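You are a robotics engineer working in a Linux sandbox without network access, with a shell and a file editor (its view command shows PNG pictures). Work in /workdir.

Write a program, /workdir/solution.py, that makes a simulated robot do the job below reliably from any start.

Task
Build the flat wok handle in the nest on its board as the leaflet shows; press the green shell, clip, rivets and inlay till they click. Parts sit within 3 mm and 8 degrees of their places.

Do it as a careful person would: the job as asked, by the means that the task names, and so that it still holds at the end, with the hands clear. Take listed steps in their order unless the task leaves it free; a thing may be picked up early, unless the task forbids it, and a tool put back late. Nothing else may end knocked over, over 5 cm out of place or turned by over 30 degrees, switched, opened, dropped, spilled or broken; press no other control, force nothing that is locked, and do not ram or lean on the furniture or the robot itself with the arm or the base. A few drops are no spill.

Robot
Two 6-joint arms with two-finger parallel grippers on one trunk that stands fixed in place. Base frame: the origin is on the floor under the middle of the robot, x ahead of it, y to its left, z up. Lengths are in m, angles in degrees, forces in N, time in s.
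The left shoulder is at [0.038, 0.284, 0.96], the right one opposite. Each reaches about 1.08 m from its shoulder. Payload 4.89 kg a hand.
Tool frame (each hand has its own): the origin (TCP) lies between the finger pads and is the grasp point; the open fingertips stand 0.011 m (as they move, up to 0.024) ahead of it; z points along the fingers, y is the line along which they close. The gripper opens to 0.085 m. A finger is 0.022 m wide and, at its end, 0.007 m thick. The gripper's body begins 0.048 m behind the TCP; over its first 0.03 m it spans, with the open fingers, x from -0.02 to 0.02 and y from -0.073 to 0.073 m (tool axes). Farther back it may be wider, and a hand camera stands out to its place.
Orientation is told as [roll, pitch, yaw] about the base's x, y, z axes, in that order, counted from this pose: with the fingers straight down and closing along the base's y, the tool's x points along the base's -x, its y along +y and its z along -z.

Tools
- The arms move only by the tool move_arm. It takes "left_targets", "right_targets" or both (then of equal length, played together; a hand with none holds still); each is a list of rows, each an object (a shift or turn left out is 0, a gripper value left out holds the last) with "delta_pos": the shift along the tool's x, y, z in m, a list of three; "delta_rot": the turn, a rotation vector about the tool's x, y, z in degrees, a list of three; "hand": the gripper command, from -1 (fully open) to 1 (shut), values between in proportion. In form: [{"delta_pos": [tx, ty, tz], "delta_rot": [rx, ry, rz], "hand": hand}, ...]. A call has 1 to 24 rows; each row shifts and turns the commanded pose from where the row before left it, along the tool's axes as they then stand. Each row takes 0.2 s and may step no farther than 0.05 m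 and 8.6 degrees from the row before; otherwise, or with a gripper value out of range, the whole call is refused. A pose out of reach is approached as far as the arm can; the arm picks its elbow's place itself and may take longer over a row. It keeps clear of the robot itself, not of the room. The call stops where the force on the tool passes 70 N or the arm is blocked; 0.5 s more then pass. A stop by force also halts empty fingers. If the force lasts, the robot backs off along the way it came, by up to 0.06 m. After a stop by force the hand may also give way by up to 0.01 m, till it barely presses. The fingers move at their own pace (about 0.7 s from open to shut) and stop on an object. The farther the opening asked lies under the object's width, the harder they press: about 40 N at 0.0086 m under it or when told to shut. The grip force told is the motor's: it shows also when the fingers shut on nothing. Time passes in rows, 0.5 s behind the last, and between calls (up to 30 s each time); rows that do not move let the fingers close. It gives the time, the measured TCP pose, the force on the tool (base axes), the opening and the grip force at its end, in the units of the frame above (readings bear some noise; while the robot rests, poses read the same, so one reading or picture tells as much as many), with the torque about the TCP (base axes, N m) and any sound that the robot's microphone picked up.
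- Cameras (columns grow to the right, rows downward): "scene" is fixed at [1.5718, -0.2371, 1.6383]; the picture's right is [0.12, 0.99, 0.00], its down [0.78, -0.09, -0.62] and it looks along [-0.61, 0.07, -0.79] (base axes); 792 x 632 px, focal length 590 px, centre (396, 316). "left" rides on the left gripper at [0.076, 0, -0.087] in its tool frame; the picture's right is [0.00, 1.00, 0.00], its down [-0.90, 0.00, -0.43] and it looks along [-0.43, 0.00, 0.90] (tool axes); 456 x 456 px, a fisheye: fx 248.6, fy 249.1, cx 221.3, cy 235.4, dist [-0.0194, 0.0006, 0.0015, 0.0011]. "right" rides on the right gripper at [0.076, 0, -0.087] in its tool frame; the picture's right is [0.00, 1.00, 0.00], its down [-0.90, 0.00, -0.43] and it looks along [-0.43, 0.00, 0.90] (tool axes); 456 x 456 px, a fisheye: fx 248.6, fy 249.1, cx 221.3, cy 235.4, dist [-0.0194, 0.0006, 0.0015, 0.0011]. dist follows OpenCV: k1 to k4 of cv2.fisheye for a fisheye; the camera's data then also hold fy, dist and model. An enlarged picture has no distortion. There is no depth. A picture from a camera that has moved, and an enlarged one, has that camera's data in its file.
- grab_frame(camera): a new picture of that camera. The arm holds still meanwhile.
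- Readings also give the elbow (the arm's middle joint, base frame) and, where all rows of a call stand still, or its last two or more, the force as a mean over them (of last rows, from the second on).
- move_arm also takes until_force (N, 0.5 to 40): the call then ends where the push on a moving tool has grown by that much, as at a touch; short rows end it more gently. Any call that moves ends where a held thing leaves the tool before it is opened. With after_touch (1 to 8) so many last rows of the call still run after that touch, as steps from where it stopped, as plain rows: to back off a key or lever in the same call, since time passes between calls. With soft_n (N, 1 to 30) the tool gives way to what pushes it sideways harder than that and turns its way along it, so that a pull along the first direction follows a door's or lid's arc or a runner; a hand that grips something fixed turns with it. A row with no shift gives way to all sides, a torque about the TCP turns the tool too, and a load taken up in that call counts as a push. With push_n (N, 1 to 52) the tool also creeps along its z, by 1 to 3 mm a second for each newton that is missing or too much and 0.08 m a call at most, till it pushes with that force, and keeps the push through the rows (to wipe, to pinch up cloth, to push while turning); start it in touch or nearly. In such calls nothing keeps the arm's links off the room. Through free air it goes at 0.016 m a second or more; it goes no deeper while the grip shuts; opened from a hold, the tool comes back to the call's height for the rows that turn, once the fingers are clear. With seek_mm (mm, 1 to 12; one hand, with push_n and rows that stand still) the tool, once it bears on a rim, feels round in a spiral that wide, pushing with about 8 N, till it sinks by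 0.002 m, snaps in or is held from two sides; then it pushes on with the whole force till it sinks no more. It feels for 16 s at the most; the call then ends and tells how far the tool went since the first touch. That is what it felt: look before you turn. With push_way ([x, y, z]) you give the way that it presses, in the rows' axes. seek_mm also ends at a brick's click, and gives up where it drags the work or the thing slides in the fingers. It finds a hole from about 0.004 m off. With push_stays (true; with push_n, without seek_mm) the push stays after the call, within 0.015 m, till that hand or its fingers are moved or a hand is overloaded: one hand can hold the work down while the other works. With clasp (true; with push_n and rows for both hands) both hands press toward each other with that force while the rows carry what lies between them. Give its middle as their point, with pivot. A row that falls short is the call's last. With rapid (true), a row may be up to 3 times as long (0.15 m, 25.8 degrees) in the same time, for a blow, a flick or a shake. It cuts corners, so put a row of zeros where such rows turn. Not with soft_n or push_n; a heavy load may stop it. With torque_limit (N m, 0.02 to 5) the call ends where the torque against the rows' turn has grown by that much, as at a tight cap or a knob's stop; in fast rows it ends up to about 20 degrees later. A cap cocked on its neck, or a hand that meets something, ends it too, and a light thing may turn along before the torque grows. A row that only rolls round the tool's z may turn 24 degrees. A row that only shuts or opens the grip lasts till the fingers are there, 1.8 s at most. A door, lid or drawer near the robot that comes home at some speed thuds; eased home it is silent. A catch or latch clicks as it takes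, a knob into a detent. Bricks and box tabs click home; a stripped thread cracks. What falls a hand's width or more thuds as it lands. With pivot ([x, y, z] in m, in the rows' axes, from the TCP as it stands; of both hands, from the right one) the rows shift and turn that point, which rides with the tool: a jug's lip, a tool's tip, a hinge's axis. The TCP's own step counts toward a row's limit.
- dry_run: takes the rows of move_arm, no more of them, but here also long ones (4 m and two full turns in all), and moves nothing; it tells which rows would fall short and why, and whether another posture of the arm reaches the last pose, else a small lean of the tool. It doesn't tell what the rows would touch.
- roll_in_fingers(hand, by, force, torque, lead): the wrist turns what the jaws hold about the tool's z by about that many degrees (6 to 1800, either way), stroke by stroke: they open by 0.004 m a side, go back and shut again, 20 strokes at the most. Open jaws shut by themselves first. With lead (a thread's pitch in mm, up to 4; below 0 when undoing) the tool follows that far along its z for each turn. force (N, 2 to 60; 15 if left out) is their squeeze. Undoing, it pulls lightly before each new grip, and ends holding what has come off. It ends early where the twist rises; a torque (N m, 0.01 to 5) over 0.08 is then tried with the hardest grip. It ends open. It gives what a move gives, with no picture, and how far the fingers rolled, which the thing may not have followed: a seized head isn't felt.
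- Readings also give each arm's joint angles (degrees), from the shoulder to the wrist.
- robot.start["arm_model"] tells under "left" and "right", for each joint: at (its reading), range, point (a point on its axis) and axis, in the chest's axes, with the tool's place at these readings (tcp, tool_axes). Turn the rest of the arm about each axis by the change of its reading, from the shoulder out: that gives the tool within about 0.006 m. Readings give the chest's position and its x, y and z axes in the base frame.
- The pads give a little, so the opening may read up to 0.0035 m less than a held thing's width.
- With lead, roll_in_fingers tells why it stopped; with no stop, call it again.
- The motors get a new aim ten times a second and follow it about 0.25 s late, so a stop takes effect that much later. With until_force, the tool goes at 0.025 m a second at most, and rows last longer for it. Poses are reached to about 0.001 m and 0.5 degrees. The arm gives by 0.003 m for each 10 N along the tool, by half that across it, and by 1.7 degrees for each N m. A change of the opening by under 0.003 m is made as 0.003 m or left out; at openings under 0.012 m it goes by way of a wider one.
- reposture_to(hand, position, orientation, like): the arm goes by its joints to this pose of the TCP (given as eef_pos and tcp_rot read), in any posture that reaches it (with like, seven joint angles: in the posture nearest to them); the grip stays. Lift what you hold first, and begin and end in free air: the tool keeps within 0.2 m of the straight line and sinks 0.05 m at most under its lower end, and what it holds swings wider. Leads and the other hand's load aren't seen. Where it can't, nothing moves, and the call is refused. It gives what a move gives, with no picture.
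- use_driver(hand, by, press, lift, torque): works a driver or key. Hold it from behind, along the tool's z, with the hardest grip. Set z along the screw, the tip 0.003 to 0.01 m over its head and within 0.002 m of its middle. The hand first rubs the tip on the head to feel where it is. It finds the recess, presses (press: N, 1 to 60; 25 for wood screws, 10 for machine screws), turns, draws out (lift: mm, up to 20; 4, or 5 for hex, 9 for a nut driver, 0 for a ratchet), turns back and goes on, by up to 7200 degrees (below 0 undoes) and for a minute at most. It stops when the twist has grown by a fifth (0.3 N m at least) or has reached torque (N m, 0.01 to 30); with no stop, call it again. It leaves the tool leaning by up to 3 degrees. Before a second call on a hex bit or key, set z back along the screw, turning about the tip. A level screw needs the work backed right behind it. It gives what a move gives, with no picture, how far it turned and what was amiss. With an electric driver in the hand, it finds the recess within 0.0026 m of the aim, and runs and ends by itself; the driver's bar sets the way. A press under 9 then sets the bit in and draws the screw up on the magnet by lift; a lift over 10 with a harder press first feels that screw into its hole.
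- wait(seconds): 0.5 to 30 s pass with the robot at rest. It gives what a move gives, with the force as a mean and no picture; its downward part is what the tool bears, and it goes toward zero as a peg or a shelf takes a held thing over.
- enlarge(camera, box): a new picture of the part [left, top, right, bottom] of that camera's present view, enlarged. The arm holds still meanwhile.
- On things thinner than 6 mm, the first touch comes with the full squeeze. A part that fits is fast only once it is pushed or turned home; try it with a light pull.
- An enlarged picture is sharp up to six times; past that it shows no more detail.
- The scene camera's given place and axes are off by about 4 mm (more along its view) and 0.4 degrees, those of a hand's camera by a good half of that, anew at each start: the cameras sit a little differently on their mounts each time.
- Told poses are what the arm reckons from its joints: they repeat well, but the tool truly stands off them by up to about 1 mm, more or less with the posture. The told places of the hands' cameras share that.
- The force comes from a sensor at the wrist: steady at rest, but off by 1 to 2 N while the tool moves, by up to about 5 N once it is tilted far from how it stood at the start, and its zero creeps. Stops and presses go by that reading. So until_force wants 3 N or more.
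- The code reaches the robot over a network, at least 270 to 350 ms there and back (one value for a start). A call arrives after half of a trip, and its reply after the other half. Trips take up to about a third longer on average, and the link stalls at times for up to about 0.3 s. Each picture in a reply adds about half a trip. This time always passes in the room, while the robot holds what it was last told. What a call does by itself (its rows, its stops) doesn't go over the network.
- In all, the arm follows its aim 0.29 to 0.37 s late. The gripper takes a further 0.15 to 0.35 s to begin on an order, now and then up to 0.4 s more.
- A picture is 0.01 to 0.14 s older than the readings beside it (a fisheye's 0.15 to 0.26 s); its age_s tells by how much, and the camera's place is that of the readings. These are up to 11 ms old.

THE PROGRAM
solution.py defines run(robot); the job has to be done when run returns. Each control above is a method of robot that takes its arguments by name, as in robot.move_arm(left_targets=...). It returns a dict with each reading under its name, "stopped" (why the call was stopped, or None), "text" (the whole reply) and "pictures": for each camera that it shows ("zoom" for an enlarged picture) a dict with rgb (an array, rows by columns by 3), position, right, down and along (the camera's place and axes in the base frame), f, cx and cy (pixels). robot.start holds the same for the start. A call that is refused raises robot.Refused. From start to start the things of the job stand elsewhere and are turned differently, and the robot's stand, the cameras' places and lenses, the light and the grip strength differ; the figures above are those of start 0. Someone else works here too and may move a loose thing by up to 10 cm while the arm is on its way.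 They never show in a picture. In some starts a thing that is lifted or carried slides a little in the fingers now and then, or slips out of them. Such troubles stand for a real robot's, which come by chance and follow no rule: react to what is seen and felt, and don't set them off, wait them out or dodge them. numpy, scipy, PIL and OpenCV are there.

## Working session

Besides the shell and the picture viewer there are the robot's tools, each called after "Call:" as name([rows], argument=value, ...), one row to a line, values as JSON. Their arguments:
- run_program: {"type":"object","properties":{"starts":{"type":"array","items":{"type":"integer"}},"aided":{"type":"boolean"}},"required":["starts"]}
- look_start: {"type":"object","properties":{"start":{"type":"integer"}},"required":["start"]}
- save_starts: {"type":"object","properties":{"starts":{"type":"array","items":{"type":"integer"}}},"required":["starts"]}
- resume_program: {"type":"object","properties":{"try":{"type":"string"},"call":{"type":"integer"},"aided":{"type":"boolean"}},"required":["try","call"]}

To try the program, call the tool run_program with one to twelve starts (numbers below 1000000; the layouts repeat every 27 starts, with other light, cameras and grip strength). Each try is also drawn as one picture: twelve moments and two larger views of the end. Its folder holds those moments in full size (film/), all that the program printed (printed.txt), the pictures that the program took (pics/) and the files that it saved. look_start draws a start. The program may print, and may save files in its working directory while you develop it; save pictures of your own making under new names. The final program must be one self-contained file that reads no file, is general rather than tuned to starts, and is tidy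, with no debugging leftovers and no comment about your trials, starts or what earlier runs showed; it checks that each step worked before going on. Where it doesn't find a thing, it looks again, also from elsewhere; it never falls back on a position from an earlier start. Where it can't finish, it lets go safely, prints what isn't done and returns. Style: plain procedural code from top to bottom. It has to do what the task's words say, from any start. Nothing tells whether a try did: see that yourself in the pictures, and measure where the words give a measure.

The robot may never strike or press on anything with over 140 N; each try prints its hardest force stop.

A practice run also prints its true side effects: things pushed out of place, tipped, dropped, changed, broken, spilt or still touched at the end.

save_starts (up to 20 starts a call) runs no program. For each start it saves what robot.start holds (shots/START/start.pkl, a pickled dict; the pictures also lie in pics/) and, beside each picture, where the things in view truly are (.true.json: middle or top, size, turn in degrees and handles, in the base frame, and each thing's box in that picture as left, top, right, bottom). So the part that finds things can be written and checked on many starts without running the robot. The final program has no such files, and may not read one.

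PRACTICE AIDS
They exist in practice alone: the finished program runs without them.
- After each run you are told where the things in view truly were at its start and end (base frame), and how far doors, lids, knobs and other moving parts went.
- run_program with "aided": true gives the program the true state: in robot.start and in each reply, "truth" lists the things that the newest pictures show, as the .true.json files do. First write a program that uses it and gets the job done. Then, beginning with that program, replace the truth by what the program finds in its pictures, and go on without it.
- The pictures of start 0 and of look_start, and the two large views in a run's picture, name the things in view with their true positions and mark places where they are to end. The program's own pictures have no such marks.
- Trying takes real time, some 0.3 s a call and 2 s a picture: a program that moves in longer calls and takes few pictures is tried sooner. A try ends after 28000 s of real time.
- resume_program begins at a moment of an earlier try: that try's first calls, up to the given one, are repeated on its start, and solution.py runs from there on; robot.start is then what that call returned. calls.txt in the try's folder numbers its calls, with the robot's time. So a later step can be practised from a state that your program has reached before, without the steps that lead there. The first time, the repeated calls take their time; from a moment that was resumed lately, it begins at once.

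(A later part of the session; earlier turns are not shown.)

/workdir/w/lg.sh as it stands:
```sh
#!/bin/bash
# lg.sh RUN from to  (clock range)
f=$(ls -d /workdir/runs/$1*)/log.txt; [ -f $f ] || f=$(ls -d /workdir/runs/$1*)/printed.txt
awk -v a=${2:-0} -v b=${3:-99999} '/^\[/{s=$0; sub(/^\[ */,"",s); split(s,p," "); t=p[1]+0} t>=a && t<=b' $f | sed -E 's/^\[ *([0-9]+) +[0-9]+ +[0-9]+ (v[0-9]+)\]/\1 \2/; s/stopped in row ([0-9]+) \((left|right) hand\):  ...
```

View /workdir/w/a.png

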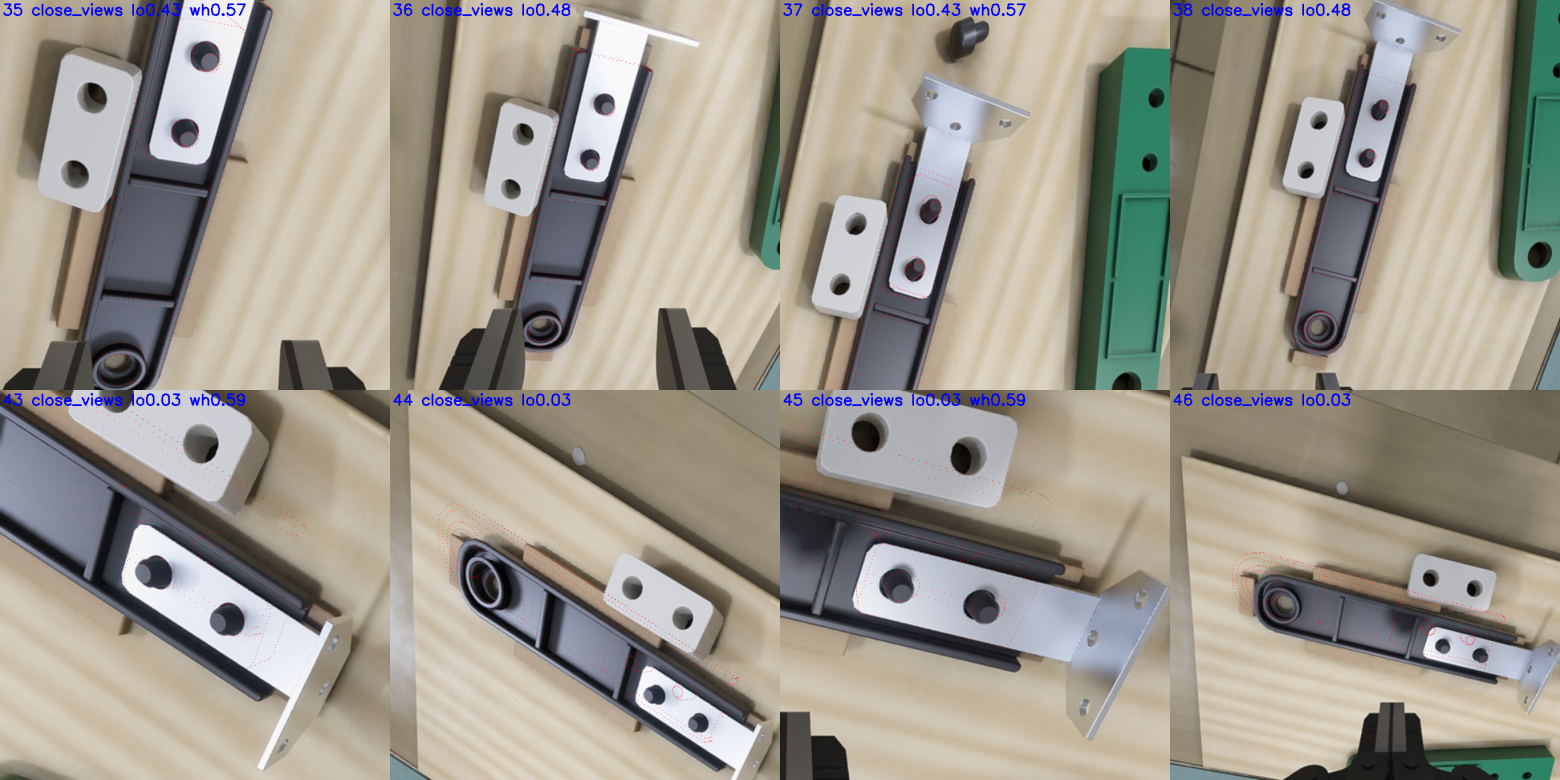

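```bash
cd /workdir; W=170 w/lg.sh 018_start217 | awk '/DROP/{p=1} p' | head -24; echo; W=170 w/lg.sh 018_start223 | awk '/DROP balance|plan balance/{p=1} p' | head -70
```

```text
174 v36 DROP white (21.4 -13.4 0)
177 v0 !! The white heat block: dropped on purpose.
185 v40   whole   handle 0.45 (0.1 -0.1) 04
185 v40    handle 0.42 (-0.1 0.1) -0.13
194 v44   whole   handle 0.47 (0.2 -0.3) 0.29
194 v44    handle 0.49 (-0.1 -0.1) 08
194 v44 confirm white True 0.58 misfit (1.4 -10.2 6.9)(-1.1 -0.8 -10.2)
194 v44 confirm white True 0.58 misfit (1.4 -10.2 6.9)(-1.1 -0.8 -10.2)
208 v44   creep left 0 F (0.2 0.2 0.5) gap 0
211 v44     push 4 (784.3 -51.1 791.6) F (-0.1 -5.9 5.9)
213 v44 DRAG white
218 v48   whole   handle 07 (0.0 0) 00
218 v48    handle 02 (0.0 0) 00
218 v48 confirm white True 0.54 misfit (23.5 -11.1 5.5)(-18.6 14.4 -11.1)
218 v0 !! The white heat block: there is no way to grip it.
237 v60 survey {'lower': '(125.4 -45.1 0)', 'tang': '(62.1 -45.5 4.2)', 'white': '(56.0 -30.8 1.7)', 'inlay': '(-182.1 -58.1 11.2)', 'green': '(168.9 48.8 0)', 'liner': '
267 v64   whole   handle 07 (0.0 0) 00
267 v64    handle 02 (0.0 0) 00
267 v64 confirm white True 0.57 misfit (24.1 -10.1 5.1)(-19.2 14.5 -10.1)
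280 v64     > touch[] F (-0.4 -0.5 0.3)
280 v64   creep left 6.4 F (-0.4 -0.5 0.3) gap 0
284 v64     push 4 (799.1 -28.9 792.3) F (-0.4 -3.7 4.3)
285 v64 DRAG white
289 v66 confirm white False 0.49 (33.7 -18.2 2.6) tilt 5

197 v42 plan balance 2 0 right cost 5.3 w 27+7.0/7.0 lean 25>0 grip (0 0 24.3)
210 v43   creep left 0 F (-1.3 -1.0 -0.1) gap 40.3
213 v43   picked gap 26.7 seen 0.75 off (0.1 -0.2 -0.5)
218 v44   load (5.1 5.9) moved (3.1 -0.3 -0.4) (0.0 -15.0 -0.4) SLID
218 v44    handle 0.53 (0.4 0.1) -0.17
220 v45   load (5.0 5.5) moved (0.1 0 0) (0.0 0.2 0) 
220 v45    handle 0.59 (-0.3 -0.3) 0.23
224 v45     > touch[] F (-1.6 0.5 0.7)
224 v45   creep left 5.8 F (-1.6 0.5 0.7) gap 26.7
241 v45     > {'push_n': 9, 'seek_mm': 3} None ['the right tool went since the first touch: [0032, 0008, 0005]'] F (-1.3 -0.6 7.0)
241 v45   seek moved (-2.8 -1.9 -0.7) 
244 v46   load (5.9 7.0) moved (-0.3 0 0.1) (0.0 -1.1 0) 
244 v46    handle 0.52 (2.1 -0.8) 0.16
246 v47   load (4.9 5.3) moved (-0.1 -0.1 0) (0.0 -0.6 0) 
246 v47    handle 0.53 (1.0 0.4) 0.21
249 v47     > touch[] F (-0.6 0.7 -0.5)
249 v47   creep left 5.5 F (-0.6 0.7 -0.5) gap 26.7
267 v47     > {'push_n': 9, 'seek_mm': 3} None ['the right tool went since the first touch: [0006, 0019, 0002]'] F (5.5 1.9 5.9)
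267 v47   seek moved (1.0 -2.0 -0.4) 
270 v48   load (5.3 5.6) moved (-0.2 0 -0.1) (0.0 -0.6 -0.1) 
270 v48    handle 0.58 (2.2 -1.4) -0.34
272 v49   load (4.3 5.0) moved (-0.1 0 -0.1) (0.0 -0.7 0) 
272 v49    handle 0.61 (0.3 -0.2) -0.11
276 v49     > touch[] F (-0.6 1.4 0.2)
276 v49   creep left 5.5 F (-0.6 1.4 0.2) gap 26.7
294 v49     > {'push_n': 9, 'seek_mm': 3} None ['the right tool went since the first touch: [0029, 0016, 0003]'] F (-1.4 -1.3 8.2)
294 v49   seek moved (-3.3 -1.1 -0.5) 
296 v50   load (6.0 6.0) moved (-0.3 0 -0.1) (0 -1.0 0) 
296 v50    handle 0.45 (1.1 -1.1) 0.28
299 v51   load (5.5 6.7) moved (-0.1 0 -0.2) (0 -0.5 0) 
299 v51    handle 0.48 (0.6 -0.1) -0.30
304 v51     > touch[] F (-1.4 0.8 0.4)
304 v51   creep left 5.6 F (-1.4 0.8 0.4) gap 26.7
322 v51     > {'push_n': 9, 'seek_mm': 3} None ['the right tool went since the first touch: [0029, 0011, 0004]'] F (-2.7 -2.2 7.3)
322 v51   seek moved (-3.2 -1.1 -0.9) 
324 v52   load (5.1 3.9) moved (-0.5 -0.1 -0.1) (0 -2.0 0) 
324 v52    handle 0.45 (1.4 -1.0) 0.20
327 v53   load (6.6 6.7) moved (-0.3 0 -0.2) (0 -1.5 0) 
327 v53    handle 0.51 (0.7 0) -0.21
331 v53     > touch[] F (-0.4 0.5 0.9)
331 v53   creep left 5.5 F (-0.4 0.5 0.9) gap 26.7
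349 v53     > {'push_n': 9, 'seek_mm': 3} None ['the right tool went since the first touch: [0006, 0023, 0002]'] F (4.8 1.7 6.4)
349 v53   seek moved (0.7 -2.5 -0.5) 
350 v0 !! The balance block: it does not go into its place.
359 v53     > touch[] F (-1.2 0.4 0.1)
359 v53   creep left 1.9 F (-1.2 0.4 0.1) gap 26.7
367 v55 confirm balance True 0.53 (-261.3 25.0 -2.1) tilt 0
367 v55 plan balance 24 0 right cost 3.6 w 44+7.0/7.0 lean 0>0 grip (-4.5 0 17.3)
383 v56   creep left 0 F (-1.2 0.1 -0.5) gap 58.0
386 v56   picked gap 44.1 seen 0.77 off (-0.3 -0.8 -0.5)
389 v57   load (7.2 7.4) moved (-0.1 0 0.1) (0.0 0.7 0) 
394 v57     > touch[] F (-0.8 -0.4 0.2)
394 v57   creep left 2.2 F (-0.8 -0.4 0.2) gap 44.1
402 v59 confirm balance True 0.48 (-37.7 22.6 6.0) tilt 3
402 v59 plan balance 2 0 right cost 2.1 w 27+7.0/7.0 lean 3>0 grip (0 0 22.3)
415 v60   creep left 0 F (-0.9 0.5 -0.5) gap 41.2
418 v60   picked gap 27.3 seen 0.74 off (0 -0.5 0)
421 v61   load (4.4 5.5) moved (3.2 -0.2 -0.8) (-0.2 -14.7 0.3) SLID
421 v61    handle 0.57 (2.6 -1.6) -0.26
423 v62   load (4.1 4.4) moved (0.0 0.1 0) (-0.1 0.1 0.2) 
423 v62    handle 0.58 (0.3 -0.5) 03
427 v62     > touch[] F (-1.6 0.7 1.1)
427 v62   creep left 5.9 F (-1.6 0.7 1.1) gap 27.3
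444 v62     > {'push_n': 9, 'seek_mm': 3} None ['the right tool went since the first touch: [0.0011, 0026, 0008]'] F (1.3 2.9 6.3)
444 v62   seek moved (2.9 -0.9 -1.3) 
447 v63   load (5.1 5.2) moved (-0.3 0 -0.1) (0 -1.2 0.1) 
447 v63    handle 0.44 (-0.3 0.5) 08
449 v64   load (4.3 6.7) moved (0.1 0 -0.2) (0 -0.1 0) 
449 v64    handle 0.42 (0.1 0.2) 0.42
453 v64     > touch[] F (-1.4 0.4 0.7)
```

```bash
cd /workdir; cat src/f_find.py; cat src/e_board.py
```

```text
# ---------------------------------------------------------------- finding the loose parts

# How each kind can lie: the turn that lays it so, and the span of headings that look different.
USUAL_RESTS = {'inlay': [(turn(X, 0), 180)], 'green': [(turn(X, 0), 360)], 'white': [(turn(X, 0), 180)],
               'balance': [(turn(X, 0), 180)], 'tang': [(turn(X, 0), 360)], 'clip': [(turn(Y, 90), 360), (turn(X, 0), 180)],
               'liner': [(turn(X, 0), 1), (turn(Y, 90), 360)],
               'rivet': [(turn(Y, 94), 360), (turn(Y, 67), 360), (turn(Y, 180), 1)]}
OTHER_RESTS = {'inlay': [(turn(X, 180), 180), (turn(X, 90), 180)],
               'green': [(turn(X, a), 360) for a in (180, 90, -90)],
               'white': [(turn(X, 90), 180), (turn(Y, 90), 180)], 'balance': [(turn(X, 90), 180), (turn(Y, 90), 180)],
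               'tang': [(turn(Y, -20) @ turn(X, 180), 360), (turn(Y, -90), 360), (turn(X, 46), 360), (turn(X, -46), 360)],
               'clip': [(turn(X, 180), 180), (turn(X, 90), 360)], 'liner': [(turn(X, 180), 1)], 'rivet': []}
# The support from which a part counts as found, in the order in which the parts are best told apart.
FOUND = {'inlay': 0.42, 'green': 0.28, 'liner': 0.42, 'rivet': 0.37, 'white': 0.48, 'tang': 0.37, 'balance': 0.4, 'clip': 0.48}
ROUND, HALF_TURN = ('liner', 'rivet'), turn(Z, 180)
MIDDLE = {kind: (model['vertices'].min(0) + model['vertices'].max(0)) / 2 for kind, model in MODELS.items()}
RADIUS = {kind: np.linalg.norm(model['vertices'] - MIDDLE[kind], axis=1).max() for kind, model in MODELS.items()}
BENCH_LOW, BENCH_HIGH = np.array([-345, -150]), np.array([295, 165])
FAR_LOW, FAR_HIGH = np.array([-490, -150]), np.array([380, 230])
STATIONS = ((-0.45, -0.25, 1), (0.3, -0.3, 1)), ((-0.3, 0.15, 1), (0, -0.6, 1))


def middle_of(kind, T):
    return apply(T, MIDDLE[kind])


def turned_about(point, axis, degrees):
    return shift(*point) @ turn(axis, degrees) @ shift(*-point)


def others_than(name):
    return {other: T for other, T in STATE['poses'].items() if other != name}


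def lowered_to(kind, T, level):
    """T, raised or lowered till the part's lowest point is at that height over the board."""
    return shift(0, 0, level - on_board(apply(T, MODELS[kind]['vertices']))[:, 2].min()) @ T


def dropped(kind, T):
    """T, raised or lowered till the part touches the board or the bench."""
    return shift(0, 0, -heights_above(GROUND_MAP, apply(T, MODELS[kind]['edges'][:, :3])).min()) @ T


def levelled(kind, T):
    """T, turned about the part's middle into the nearest ways in which it can lie on a level top."""
    up = T[2, :3]
    ups = np.array([rest[2, :3] for rest, _ in USUAL_RESTS[kind] + OTHER_RESTS[kind]])
    if kind in ROUND:
        ups = np.c_[np.outer(np.hypot(ups[:, 0], ups[:, 1]), unit(up[:2])), ups[:, 2]]
    elif kind in ('white', 'balance', 'clip'):
        ups = np.unique(np.round(np.vstack([ups, ups * [-1, -1, 1]]), 6), axis=0)
    nearest = ups[np.argmax(ups @ up)]
    return [turned_about(middle_of(kind, T), np.cross(now, Z), angle_between(now, Z)) @ T
            for now in ups[angle_between(ups, nearest) < 30] @ T[:3, :3].T]


def examine(kind, T, views, off, twist, doubt=0.5):
    """The pose of a part that lies within about off mm and twist degrees of T, and the support for it."""
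    model, flats, middle = MODELS[kind], levelled(kind, T), on_board(middle_of(kind, T))
    beyond = np.abs(middle[:2]) - BOARD_HALF
    levels = [level for level, possible in ((0, beyond.max() < off + 2), (-BOARD_THICKNESS, beyond.max() > -off)) if possible]
    starts = [lowered_to(kind, flat, level) for flat in flats for level in levels]
    if kind == 'inlay' and dropped(kind, flats[0])[2, 3] > starts[0][2, 3] + 1:
        starts.append(dropped(kind, flats[0]))
    if kind == 'liner':
        starts += [start @ turn(X, 180) for start in starts]
    best, score = best_of(settle(model, start, views, (off, off, 0.3, 0.3, 0.3, twist)) for start in starts)
    rim = -off < beyond.max() < RADIUS[kind] + off or -8 < beyond.max() < 0
    if rim or score < doubt:
        outward = STATE['board'][:3, :2] @ (np.sign(middle[:2]) * (beyond == beyond.max()))
        leaning = [dropped(kind, turned_about(middle_of(kind, T), np.cross(Z, outward), tilt) @ flats[0]) for tilt in (15, 30)]
        for start in [T] + (leaning if rim else []):
            pose, tilted = settle(model, start, views, (off, off, 3, 7, 7, twist), tries=5)
            tilted -= 0.04 + 0.02 * max(abs(dropped(kind, pose)[2, 3] - pose[2, 3]) - 2, 0)
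            if tilted > score:
                best, score = pose, tilted
    if kind == 'green':
        ends_swapped = [best @ shift(x, 0, 0) @ HALF_TURN for x in (0, 26)]
        return best_of([(best, score)] + [settle(model, pose, views, (2, 2, 0.3, 0.3, 0.3, 1), tries=2)
                                          for pose in ends_swapped])
    if kind == 'inlay':
        by_stripes = [best @ shift(STRIPE_PITCH * k, 0, 0) for k in range(-4, 5)]
        best = max(by_stripes, key=lambda pose: support(model, pose, views, 1.2))
        return settle(model, best, views, (1, 1, 0.3, 0.3, 0.3, 1), tries=1)
    return best, score


def free_spots(name, low, high):
    """A grid of places on the board and bench (board frame), and which of them no other part is known to take."""
    low, high = np.maximum(low, FAR_LOW), np.minimum(high, FAR_HIGH)
    x, y = np.meshgrid(np.arange(low[0], high[0], 3), np.arange(low[1], high[1], 3), indexing='ij')
    spots = np.stack([x, y, np.where((np.abs(x) < BOARD_HALF[0]) & (np.abs(y) < BOARD_HALF[1]), 0, -BOARD_THICKNESS)], -1)
    others = height_map([v for other, T in others_than(name).items() for v in solids_at(kind_of(other), inv(STATE['board']) @ T)])
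    return spots, heights_above(others, apply(STATE['board'], spots)) > 0


def lies_of(kind, rests):
    """The part's poses in these rests at all headings, with its middle at the origin."""
    return [turn(Z, heading) @ rest @ shift(*-MIDDLE[kind])
            for rest, span in rests for heading in np.arange(0, span, min(300 / RADIUS[kind], 20))]


def sweep_score(kind, sums):
    return sums[0] / (sums[1] + 2 * RADIUS[kind])


def proposals(name, views, low, high, rests, count, lean=None):
    """The poses between two corners (board frame) where the views look most like the part.

    With lean, the part is tilted that way, as it is where it lies half on the board and half on the bench.
    """
    kind = kind_of(name)
    model, (grid, free) = MODELS[kind], free_spots(name, low, high)
    if lean is not None:
        grid[..., 2] = -BOARD_THICKNESS
    spots = apply(STATE['board'], grid[free])
    sights, coloured = [], np.zeros(len(spots), bool)
    for view in views:
        pixels, eye = project(view, spots + 8 * Z), camera_pose(view)[:3, 3]
        inside = np.flatnonzero(in_picture(view, pixels, 0))
        inside = inside[~hidden(spots[inside], eye, view['screens'])]
        if len(inside):
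            size = int((13 if kind == 'clip' else 6) * view['f'] / np.linalg.norm(spots[inside].mean(0) - eye))
            patches = cv2.GaussianBlur(likeness(view, model['colour']), (0, 0), 1)
            patches = cv2.dilate(patches, np.ones((2 * size + 1,) * 2, np.uint8))
            coloured[inside] |= sample(patches, pixels[inside, None])[:, 0] > 0.4
            sights.append((view, inside))
    sights = [(view, inside[coloured[inside]]) for view, inside in sights if coloured[inside].any()]
    if not sights or not rests:
        return []
    axes = STATE['board'] if lean is None else STATE['board'] @ lean
    lies = [shift(*-axes[:3, 3]) @ lowered_to(kind, axes @ lie, 0) for lie in lies_of(kind, rests)]
    best, turns = np.full(len(spots), -np.inf), np.zeros(len(spots), int)
    for i, lie in enumerate(lies):
        sums = np.zeros((2, len(spots)))
        for view, inside in sights:
            centre = spots[inside].mean(0)
            sums[:, inside] += sweep(model, shift(*centre) @ lie, view, spots[inside] - centre, 1.8, 40)
        scores = np.where(coloured, sweep_score(kind, sums), -np.inf)
        turns[scores > best], best = i, np.maximum(best, scores)
    table, index = np.full(free.shape, -np.inf), np.zeros(free.shape, int)
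    table[free], index[free] = best, np.arange(len(spots))
    return [shift(*spots[index[cell]]) @ lies[turns[index[cell]]]
            for cell in peaks(table, count, 4) if table[cell] > 0.75 * table.max()]


def views_of(kind, T, views):
    return [view for view in views if in_picture(view, project(view, apply(T, MODELS[kind]['vertices']))).mean() > 0.3]


def ranked(name, fits):
    """The fits with the best first, but for those where another part is."""
    taken = [middle_of(kind_of(other), T) for other, T in others_than(name).items()]
    fits = [(T, score) for T, score in fits if np.linalg.norm(taken - middle_of(kind_of(name), T), axis=1).min() > 9]
    return sorted(fits, key=lambda result: -result[1])


def fits_from(name, starts, views):
    kind = kind_of(name)
    return ranked(name, [examine(kind, T, views_of(kind, T, views), 3, 10, 0.3) for T in starts])


def search(name, views, low, high):
    """Likely poses of the part in the views between two corners (board frame) with their support, the best first."""
    kind = kind_of(name)
    fits = fits_from(name, proposals(name, views, low, high, USUAL_RESTS[kind], 3), views)
    if best_of(fits)[1] < FOUND[kind] + 0.05:
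        more = proposals(name, views, low, high, OTHER_RESTS[kind], 2)
        for outward in (X, -X, Y, -Y):
            edge, half = outward[:2] * (BOARD_HALF + 3), np.where(outward[:2], 15, BOARD_HALF + 15)
            more += proposals(name, views, np.maximum(low, edge - half), np.minimum(high, edge + half),
                              USUAL_RESTS[kind][:1], 1, turn(np.cross(Z, outward), 22))
        fits += fits_from(name, more, views)
    for view in views:
        view.update(likeness={}, maps={})
    return ranked(name, fits)


def search_handle(name, views):
    """Likely poses of a part that has fallen onto the handle or leans on it, with their support, the best first."""
    kind, handle = kind_of(name), STATE['poses']['lower']
    model, heights = MODELS[kind], survey_map(others_than(name))['exact']
    offsets = np.mgrid[-111:100:3, -36:37:3, :1].reshape(3, -1).T @ handle[:3, :3].T
    tilts = [turn(X, angle) for angle in (-50, -25, 0, 25, 50)] + [turn(Y, angle) for angle in (-25, 25)]
    guesses, points = [], model['edges'][::len(model['edges']) // 50, :3]
    for tilt, lie in product(tilts, lies_of(kind, USUAL_RESTS[kind] + OTHER_RESTS[kind])):
        T = handle @ shift(0, 0, 25) @ tilt @ lie
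        resting = offsets - heights_above(heights, offsets[:, None] + apply(T, points)).min(1)[:, None] * Z
        scores = sweep_score(kind, sum(sweep(model, T, view, resting, 1.8, 40) for view in views))
        guesses.append((shift(*resting[np.argmax(scores)]) @ T, scores.max()))
    fits = [settle(model, T, views, (3, 3, 4, 14, 14, 10)) for T, _ in ranked(name, guesses)[:10]]
    return ranked(name, [(T, score) for T, score in fits if heights_above(heights, apply(T, points)).min() > -4])


def bench_views(low, high, stations):
    """Views that cover the bench between two corners (board frame) from each of the stations."""
    board, views = STATE['board'], []
    counts = np.ceil((high - low) / 245).astype(int)
    size = (high - low) / counts
    for toward in stations:
        look_from('right', apply(board, [*(low + high) / 2, 0]), toward, 430, rays=(0, 8), facing=board[:3, 1])
        for tile in np.ndindex(*counts):
            (x0, y0), (x1, y1) = low + size * tile - 4, low + size * tile + size + 4
            views.append(take_view('right', apply(board, box(x0, x1, y0, y1, 0, 0))))
    return views


def handle_views():
    handle, views = STATE['poses']['lower'], []
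    for toward in ((-0.3, -0.3, 1), (0.3, 0.1, 1)):
        look_from('right', handle[:3, 3], toward, 240)
        views.append(take_view('right', apply(handle, SHELL_BOX), 35))
    return views


def survey(names):
    """Finds roughly where these parts lie."""
    views = bench_views(BENCH_LOW, BENCH_HIGH, STATIONS[0])
    for name in names:
        STATE['poses'].pop(name, None)
    for name in sorted(names, key=lambda name: list(FOUND).index(kind_of(name))):
        T, score = best_of(search(name, views, BENCH_LOW, BENCH_HIGH))
        if score > 0.2:
            STATE['poses'][name] = T


# ---------------------------------------------------------------- finding the board and calibrating the cameras

SHELL_BOX = box(-85, 85, -20, 20, 0, 14)


def top_view(view, plane, low, high, pitch):
    """The view laid flat on a plane's z = 0 between two corners: colours (rows go with x), and where they are known."""
    x, y = np.meshgrid(np.arange(low[0], high[0], pitch), np.arange(low[1], high[1], pitch), indexing='ij')
    pixels = project(view, apply(plane, np.stack([x, y, 0 * x], -1)))
    return sample(cv2.GaussianBlur(np.float32(view['rgb']), (0, 0), 0.7), pixels), in_picture(view, pixels)


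def peaks(score, count, apart):
    """The highest cells of a score map, at least so many cells apart."""
    score, found = score.copy(), []
    for _ in range(count):
        i, j = np.unravel_index(np.argmax(score), score.shape)
        if score[i, j] == -np.inf:
            break
        found.append((i, j))
        score[max(i - apart, 0):i + apart + 1, max(j - apart, 0):j + apart + 1] = -np.inf
    return found


def shell_guesses(view):
    """Poses of the lower shell, likeliest first: a long black bar with light wood all round."""
    low, pitch = np.array([400, -500]), 5
    rgb, known = top_view(view, shift(0, 0, BENCH_HEIGHT + 6), low, (1150, 450), pitch)
    bright, wood = np.log(rgb.max(2) + 15), np.log(rgb[..., 0] + 15)
    tint = bright - np.log(rgb.min(2) + 15)
    dark = np.where(known, bright + tint, 6).astype(np.float32)
    u, v = pitch * (np.indices((45, 45)) - 22)
    scores = []
    for yaw in np.radians(np.arange(0, 180, 5)):
        along, across = u * np.cos(yaw) + v * np.sin(yaw), v * np.cos(yaw) - u * np.sin(yaw)
        areas = [(np.abs(along) < 78) & (np.abs(across) < 14)]
        areas += [(np.abs(along) < 78) & (np.abs(across - 29 * s) < 6) for s in (1, -1)]
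        areas += [(np.abs(along - 96 * s) < 7) & (np.abs(across) < 16) for s in (1, -1)]
        means = [cv2.filter2D(image, -1, np.float32(area / area.sum())) for image, area in zip([dark] + 4 * [wood], areas)]
        scores.append((np.min(means[1:], axis=0) + np.mean(means[1:], axis=0)) / 2 - means[0])
    scores, guesses = np.array(scores), []
    for i, j in peaks(scores.max(0), 3, 12):
        if scores[:, i, j].max() > 0.2:
            T = shift(*(low + pitch * np.array([i, j])), BENCH_HEIGHT) @ turn(Z, 5 * np.argmax(scores[:, i, j]))
            guesses.append(T)
    return guesses


def learn_wood(view, shell):
    """Notes what the wood round the lower shell looks like to this camera."""
    spots = np.mgrid[-120:121:4, -56:57:4, :1].reshape(3, -1).T
    pixels = project(view, apply(shell, spots[(np.abs(spots[:, 0]) > 96) | (np.abs(spots[:, 1]) > 30)]))
    colours = sample(view['rgb'], pixels[None, in_picture(view, pixels)])[0]
    WOOD[view['camera']] = np.log(np.median(colours, axis=0) + 12)
    view.update(likeness={}, maps={})


def adjust_mount(hand, T, views, pad_view):
    """Fits the camera's place on its hand to a view of the open fingers and views of the lower shell (near pose T).

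    Each view of the shell may be off a little on its own, as the arm truly stands off its reckoned pose.
    Gives the shell's pose and the least support among the views.
    """
    model, fingers, count = MODELS['lower'], pad_model(FULLY_OPEN), len(views)
    MOUNT[hand], eye = np.eye(4), pad_view['told']
    tool = eye @ inv(CAMERA)
    seen = settle(fingers, tool, [pad_view], (6, 6, 10, 0.2, 0.2, 0.2), eye, tries=20)[0]
    MOUNT[hand] = inv(eye) @ tool @ inv(seen) @ eye
    T = settle(model, T, views, (7, 7, 4, 0.1, 0.1, 2))[0]
    alone = [settle(model, T, [view], (2.5, 2.5, 1.5, 0.3, 0.3, 0.7), tries=4)[0] for view in views]
    own = np.array([to_twist(inv(view['told']) @ T @ inv(pose) @ view['told']) for view, pose in zip(views, alone)])
    spread = np.r_[50, 50, 0.5, 0.001, 0.001, 1, 2, 2, 3, [0.004] * 3, ([0.35] * 3 + [0.0008] * 3) * count]
    for reach in (1, 1, 0.7, 0.7, 0.5, 0.5):
        A, scores = np.diag(1 / spread ** 2), []
        b = -A @ np.r_[0, 0, T[2, 3] - BENCH_HEIGHT, T[2, 1], -T[2, 0], 0, to_twist(MOUNT[hand]), own.ravel()]
        sights = [(model, T, dict(view, told=view['told'] @ from_twist(t))) for view, t in zip(views, own)]
        for i, sight in enumerate(sights + [(fingers, tool, pad_view)]):
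            misfit, weight, by_pose, by_camera, full = edge_equations(*sight, reach)
            J = np.zeros((len(misfit), len(spread)))
            J[:, 6:12] = by_camera
            if i < count:
                J[:, :6], J[:, 12 + 6 * i:18 + 6 * i] = by_pose, by_camera
            A += J.T * weight @ J / reach
            b += J.T * weight @ misfit / reach
            scores.append(weight.sum() / (full.sum() + 3))
        step = np.linalg.solve(A, b)
        T, MOUNT[hand] = T @ from_twist(step[:6]), MOUNT[hand] @ from_twist(step[6:12])
        own += step[12:].reshape(-1, 6)
    return T, min(scores)


def on_level(T):
    """The pose on the board's top with the place and heading of T."""
    return shift(*T[:2, 3], BENCH_HEIGHT) @ turn(Z, np.degrees(np.arctan2(T[1, 0], T[0, 0])))


def set_board(shell):
    """Fixes the board's frame by the pose of the lower shell in its nest."""
    STATE['poses']['lower'] = on_level(shell)
    STATE['board'] = STATE['poses']['lower'] @ inv(NEST)


def find_shell():
    """Looks for the lower shell from high up, and gives a view of it."""
    for x, y in ((790, -110), (680, 30), (720, -280)):
        travel('right', shift(x, y, 1170) @ DOWN)
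        for guess in shell_guesses(take_view('right', box(x - 240, x + 260, y - 240, y + 310, BENCH_HEIGHT, BENCH_HEIGHT))):
            view = take_view('right', apply(guess, SHELL_BOX), 20)
            learn_wood(view, guess)
            T, score = best_of(settle(MODELS['lower'], guess @ turn(Z, way), [view], (7, 7, 0.5, 0.1, 0.1, 4), tries=16)
                               for way in (0, 180))
            if score > 0.25:
                set_board(T)
                return view
    raise Trouble('the black lower shell was not found')


def calibrate(hand, far_views):
    """Finds how the hand's camera sits on its mount, and gives the lower shell's pose as that camera sees it."""
    shell, axes = STATE['poses']['lower'], STATE['board'][:3, :3]
    for spot, distance in ((-20, 210), (60, 240), (-100, 225)):
        views = []
        for toward, facing in (((-0.1, -0.2, 1), Y), ((-0.8, 0, 1), X), ((0.5, -0.3, 1), (-1, 0.2, 0))):
            look_from(hand, shell[:3, 3], toward, distance, facing=axes @ facing)
            views.append(take_view(hand, apply(shell, SHELL_BOX), 6))
        learn_wood(views[0], shell)
        look_from(hand, apply(STATE['board'], spot * X), (-0.2, -0.5, 1), 200, rays=(35,))
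        pad_view = take_view(hand, apply(tool_pose(hand), np.vstack(finger_solids(FULLY_OPEN)[::2])), 4)
        T, score = adjust_mount(hand, shell, views + far_views, dict(pad_view, screens=[]))
        if score > 0.25:
            return T
    raise Trouble('the %s camera could not be calibrated' % hand)
```

```bash
cd /workdir; python w/show.py 018_start223 43,44,60,61,63,65 520; W=170 w/lg.sh 018_start223 453 700
```

```text
453 v64     > touch[] F (-1.4 0.4 0.7)
453 v64   creep left 5.5 F (-1.4 0.4 0.7) gap 26.7
471 v64     > {'push_n': 9, 'seek_mm': 3} None ['the right tool went since the first touch: [0005, 002, 0004]'] F (6.0 1.8 5.9)
471 v64   seek moved (0.4 -2.0 -0.7) 
473 v65   load (5.2 5.3) moved (-0.4 0 -0.1) (0 -1.9 0) 
473 v65    handle 0.46 (0.9 -1.0) -0.37
476 v66   load (4.7 6.7) moved (-0.1 0 -0.2) (0.0 -1.1 0) 
476 v66    handle 0.50 (0.6 -0.4) -0.12
478 v67   load (4.5 5.8) moved (-0.2 0 -0.2) (0 -1.2 0) 
478 v67    handle 0.54 (1.7 -0.2) 08
482 v67     > touch[] F (-0.3 0.9 0.7)
482 v67   creep left 5.1 F (-0.3 0.9 0.7) gap 26.7
500 v67     > {'push_n': 9, 'seek_mm': 3} None ['the right tool went since the first touch: [0026, 0012, 0004]'] F (-1.4 -2.5 7.6)
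500 v67   seek moved (-2.5 -1.0 -0.6) 
502 v68   load (4.2 6.3) moved (0 0 -0.2) (0 -0.2 0) 
502 v68    handle 0.47 (2.2 -0.8) 0.22
505 v69   load (4.2 5.9) moved (-3.8 0 3.6) (0.1 -10.8 -0.1) SLID
505 v69    handle 0.49 (1.0 0) 07
507 v70   load (6.6 7.2) moved (-0.2 0 0.1) (0.0 -1.0 -0.1) 
507 v70    handle 0.56 (0.2 0.2) 04
512 v70     > touch[] F (-0.6 1.1 -0.1)
512 v70   creep left 7.1 F (-0.6 1.1 -0.1) gap 26.7
530 v70     > {'push_n': 9, 'seek_mm': 3} None ['the right tool went since the first touch: [0017, 0008, 0007]'] F (-1.5 1.2 9.0)
530 v70   seek moved (-0.9 -1.8 -5.0) 
538 v74   whole   handle 0.43 (0.5 -1.6) -0.68
538 v74    handle 0.53 (-0.4 0.2) 07
538 v74 confirm balance True 0.71 misfit (0.7 -0.7 1.1)(0.4 -0.6 -0.7)
538 v74 DONE balance
554 v78 confirm liner True 0.77 (82.6 6.1 9.7) tilt 0
554 v78 confirm liner True 0.78 (82.6 6.1 9.7) tilt 0
554 v78 plan liner 24 0 right cost 1.3 w 15+7.0/7.0 lean 0>0 grip (0 0 20.9)
567 v79   creep left 0 F (-0.3 -0.4 0.1) gap 29.3
570 v79   picked gap 15.1 seen 0.78 off (-0.1 -0.2 0.2)
572 v80   load (6.7 6.7) moved (0.0 0 -0.1) (0 0.2 0) 
572 v80 DROP liner (-12.1 4.5 0)
576 v0 !! The brass hole liner: dropped on purpose.
585 v84   whole   handle 0.49 (0.4 -0.2) -0.12
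585 v84    handle 0.53 (-0.2 0) -0.11
585 v84 ON HANDLE liner [('(41.3 6.7 13.6)', '76', '0.62'), ('(41.3 6.6 13.8)', '75', '0.62'), ('(41.3 6.6 13.6)', '76', '0.62')]
596 v88   whole   handle 0.46 (0.1 0) 06
596 v88    handle 0.60 (-0.2 0.2) 04
596 v88 confirm liner True 0.63 misfit (25.8 0.1 75.0)(-24.9 6.7 0.1)
596 v88 confirm liner True 0.63 misfit (25.8 0.1 75.0)(-24.9 6.7 0.1)
596 v88 plan liner 16 0 right cost 7.7 w 15+4.5/7.0 lean 0>15 grip (-12.0 0 19.9)
621 v89   creep left 0 F (-1.0 -0.1 -0.2) gap 24.4
623 v89   picked gap 14.8 seen 0.60 off (0.1 0.1 -0.2)
626 v90   load (5.8 6.0) moved (0.3 0 0.1) (0.0 -1.4 0) 
632 v90     > touch[] F (-0.9 0.3 -0.7)
632 v90   creep left 2.9 F (-0.9 0.3 -0.7) gap 14.8
640 v92 confirm liner True 0.71 (4.0 -6.0 7.5) tilt 90
640 v92 plan liner 24 0 right cost 8.8 w 15+7.0/7.0 lean 15>75 grip (-7.5 0 22.9)
653 v93   creep left 0 F (-1.0 1.2 -0.4) gap 28.7
656 v93   picked gap 15.1 seen 0.78 off (0.4 0.4 0)
660 v93     > {} stopped in row 12 (right hand): the held thing left the tool F (-0.2 0.2 -0.9)
660 v0 !! The brass hole liner: it slipped out of the fingers.
671 v105 survey {'lower': '(144.6 -54.0 0)', 'tang': '(81.1 -52.6 4.2)', 'white': '(94.3 -53.3 12.9)', 'balance': '(152.1 -54.7 10.4)', 'liner': '(44.3 -5.6 7.6)', 'inlay
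697 v107 confirm liner True 0.76 (38.5 -14.4 7.6) tilt 90
697 v107 plan liner 16 0 right cost 0 w 15+7.0/7.0 lean 0>0 grip (0.0 0 20.9)
```

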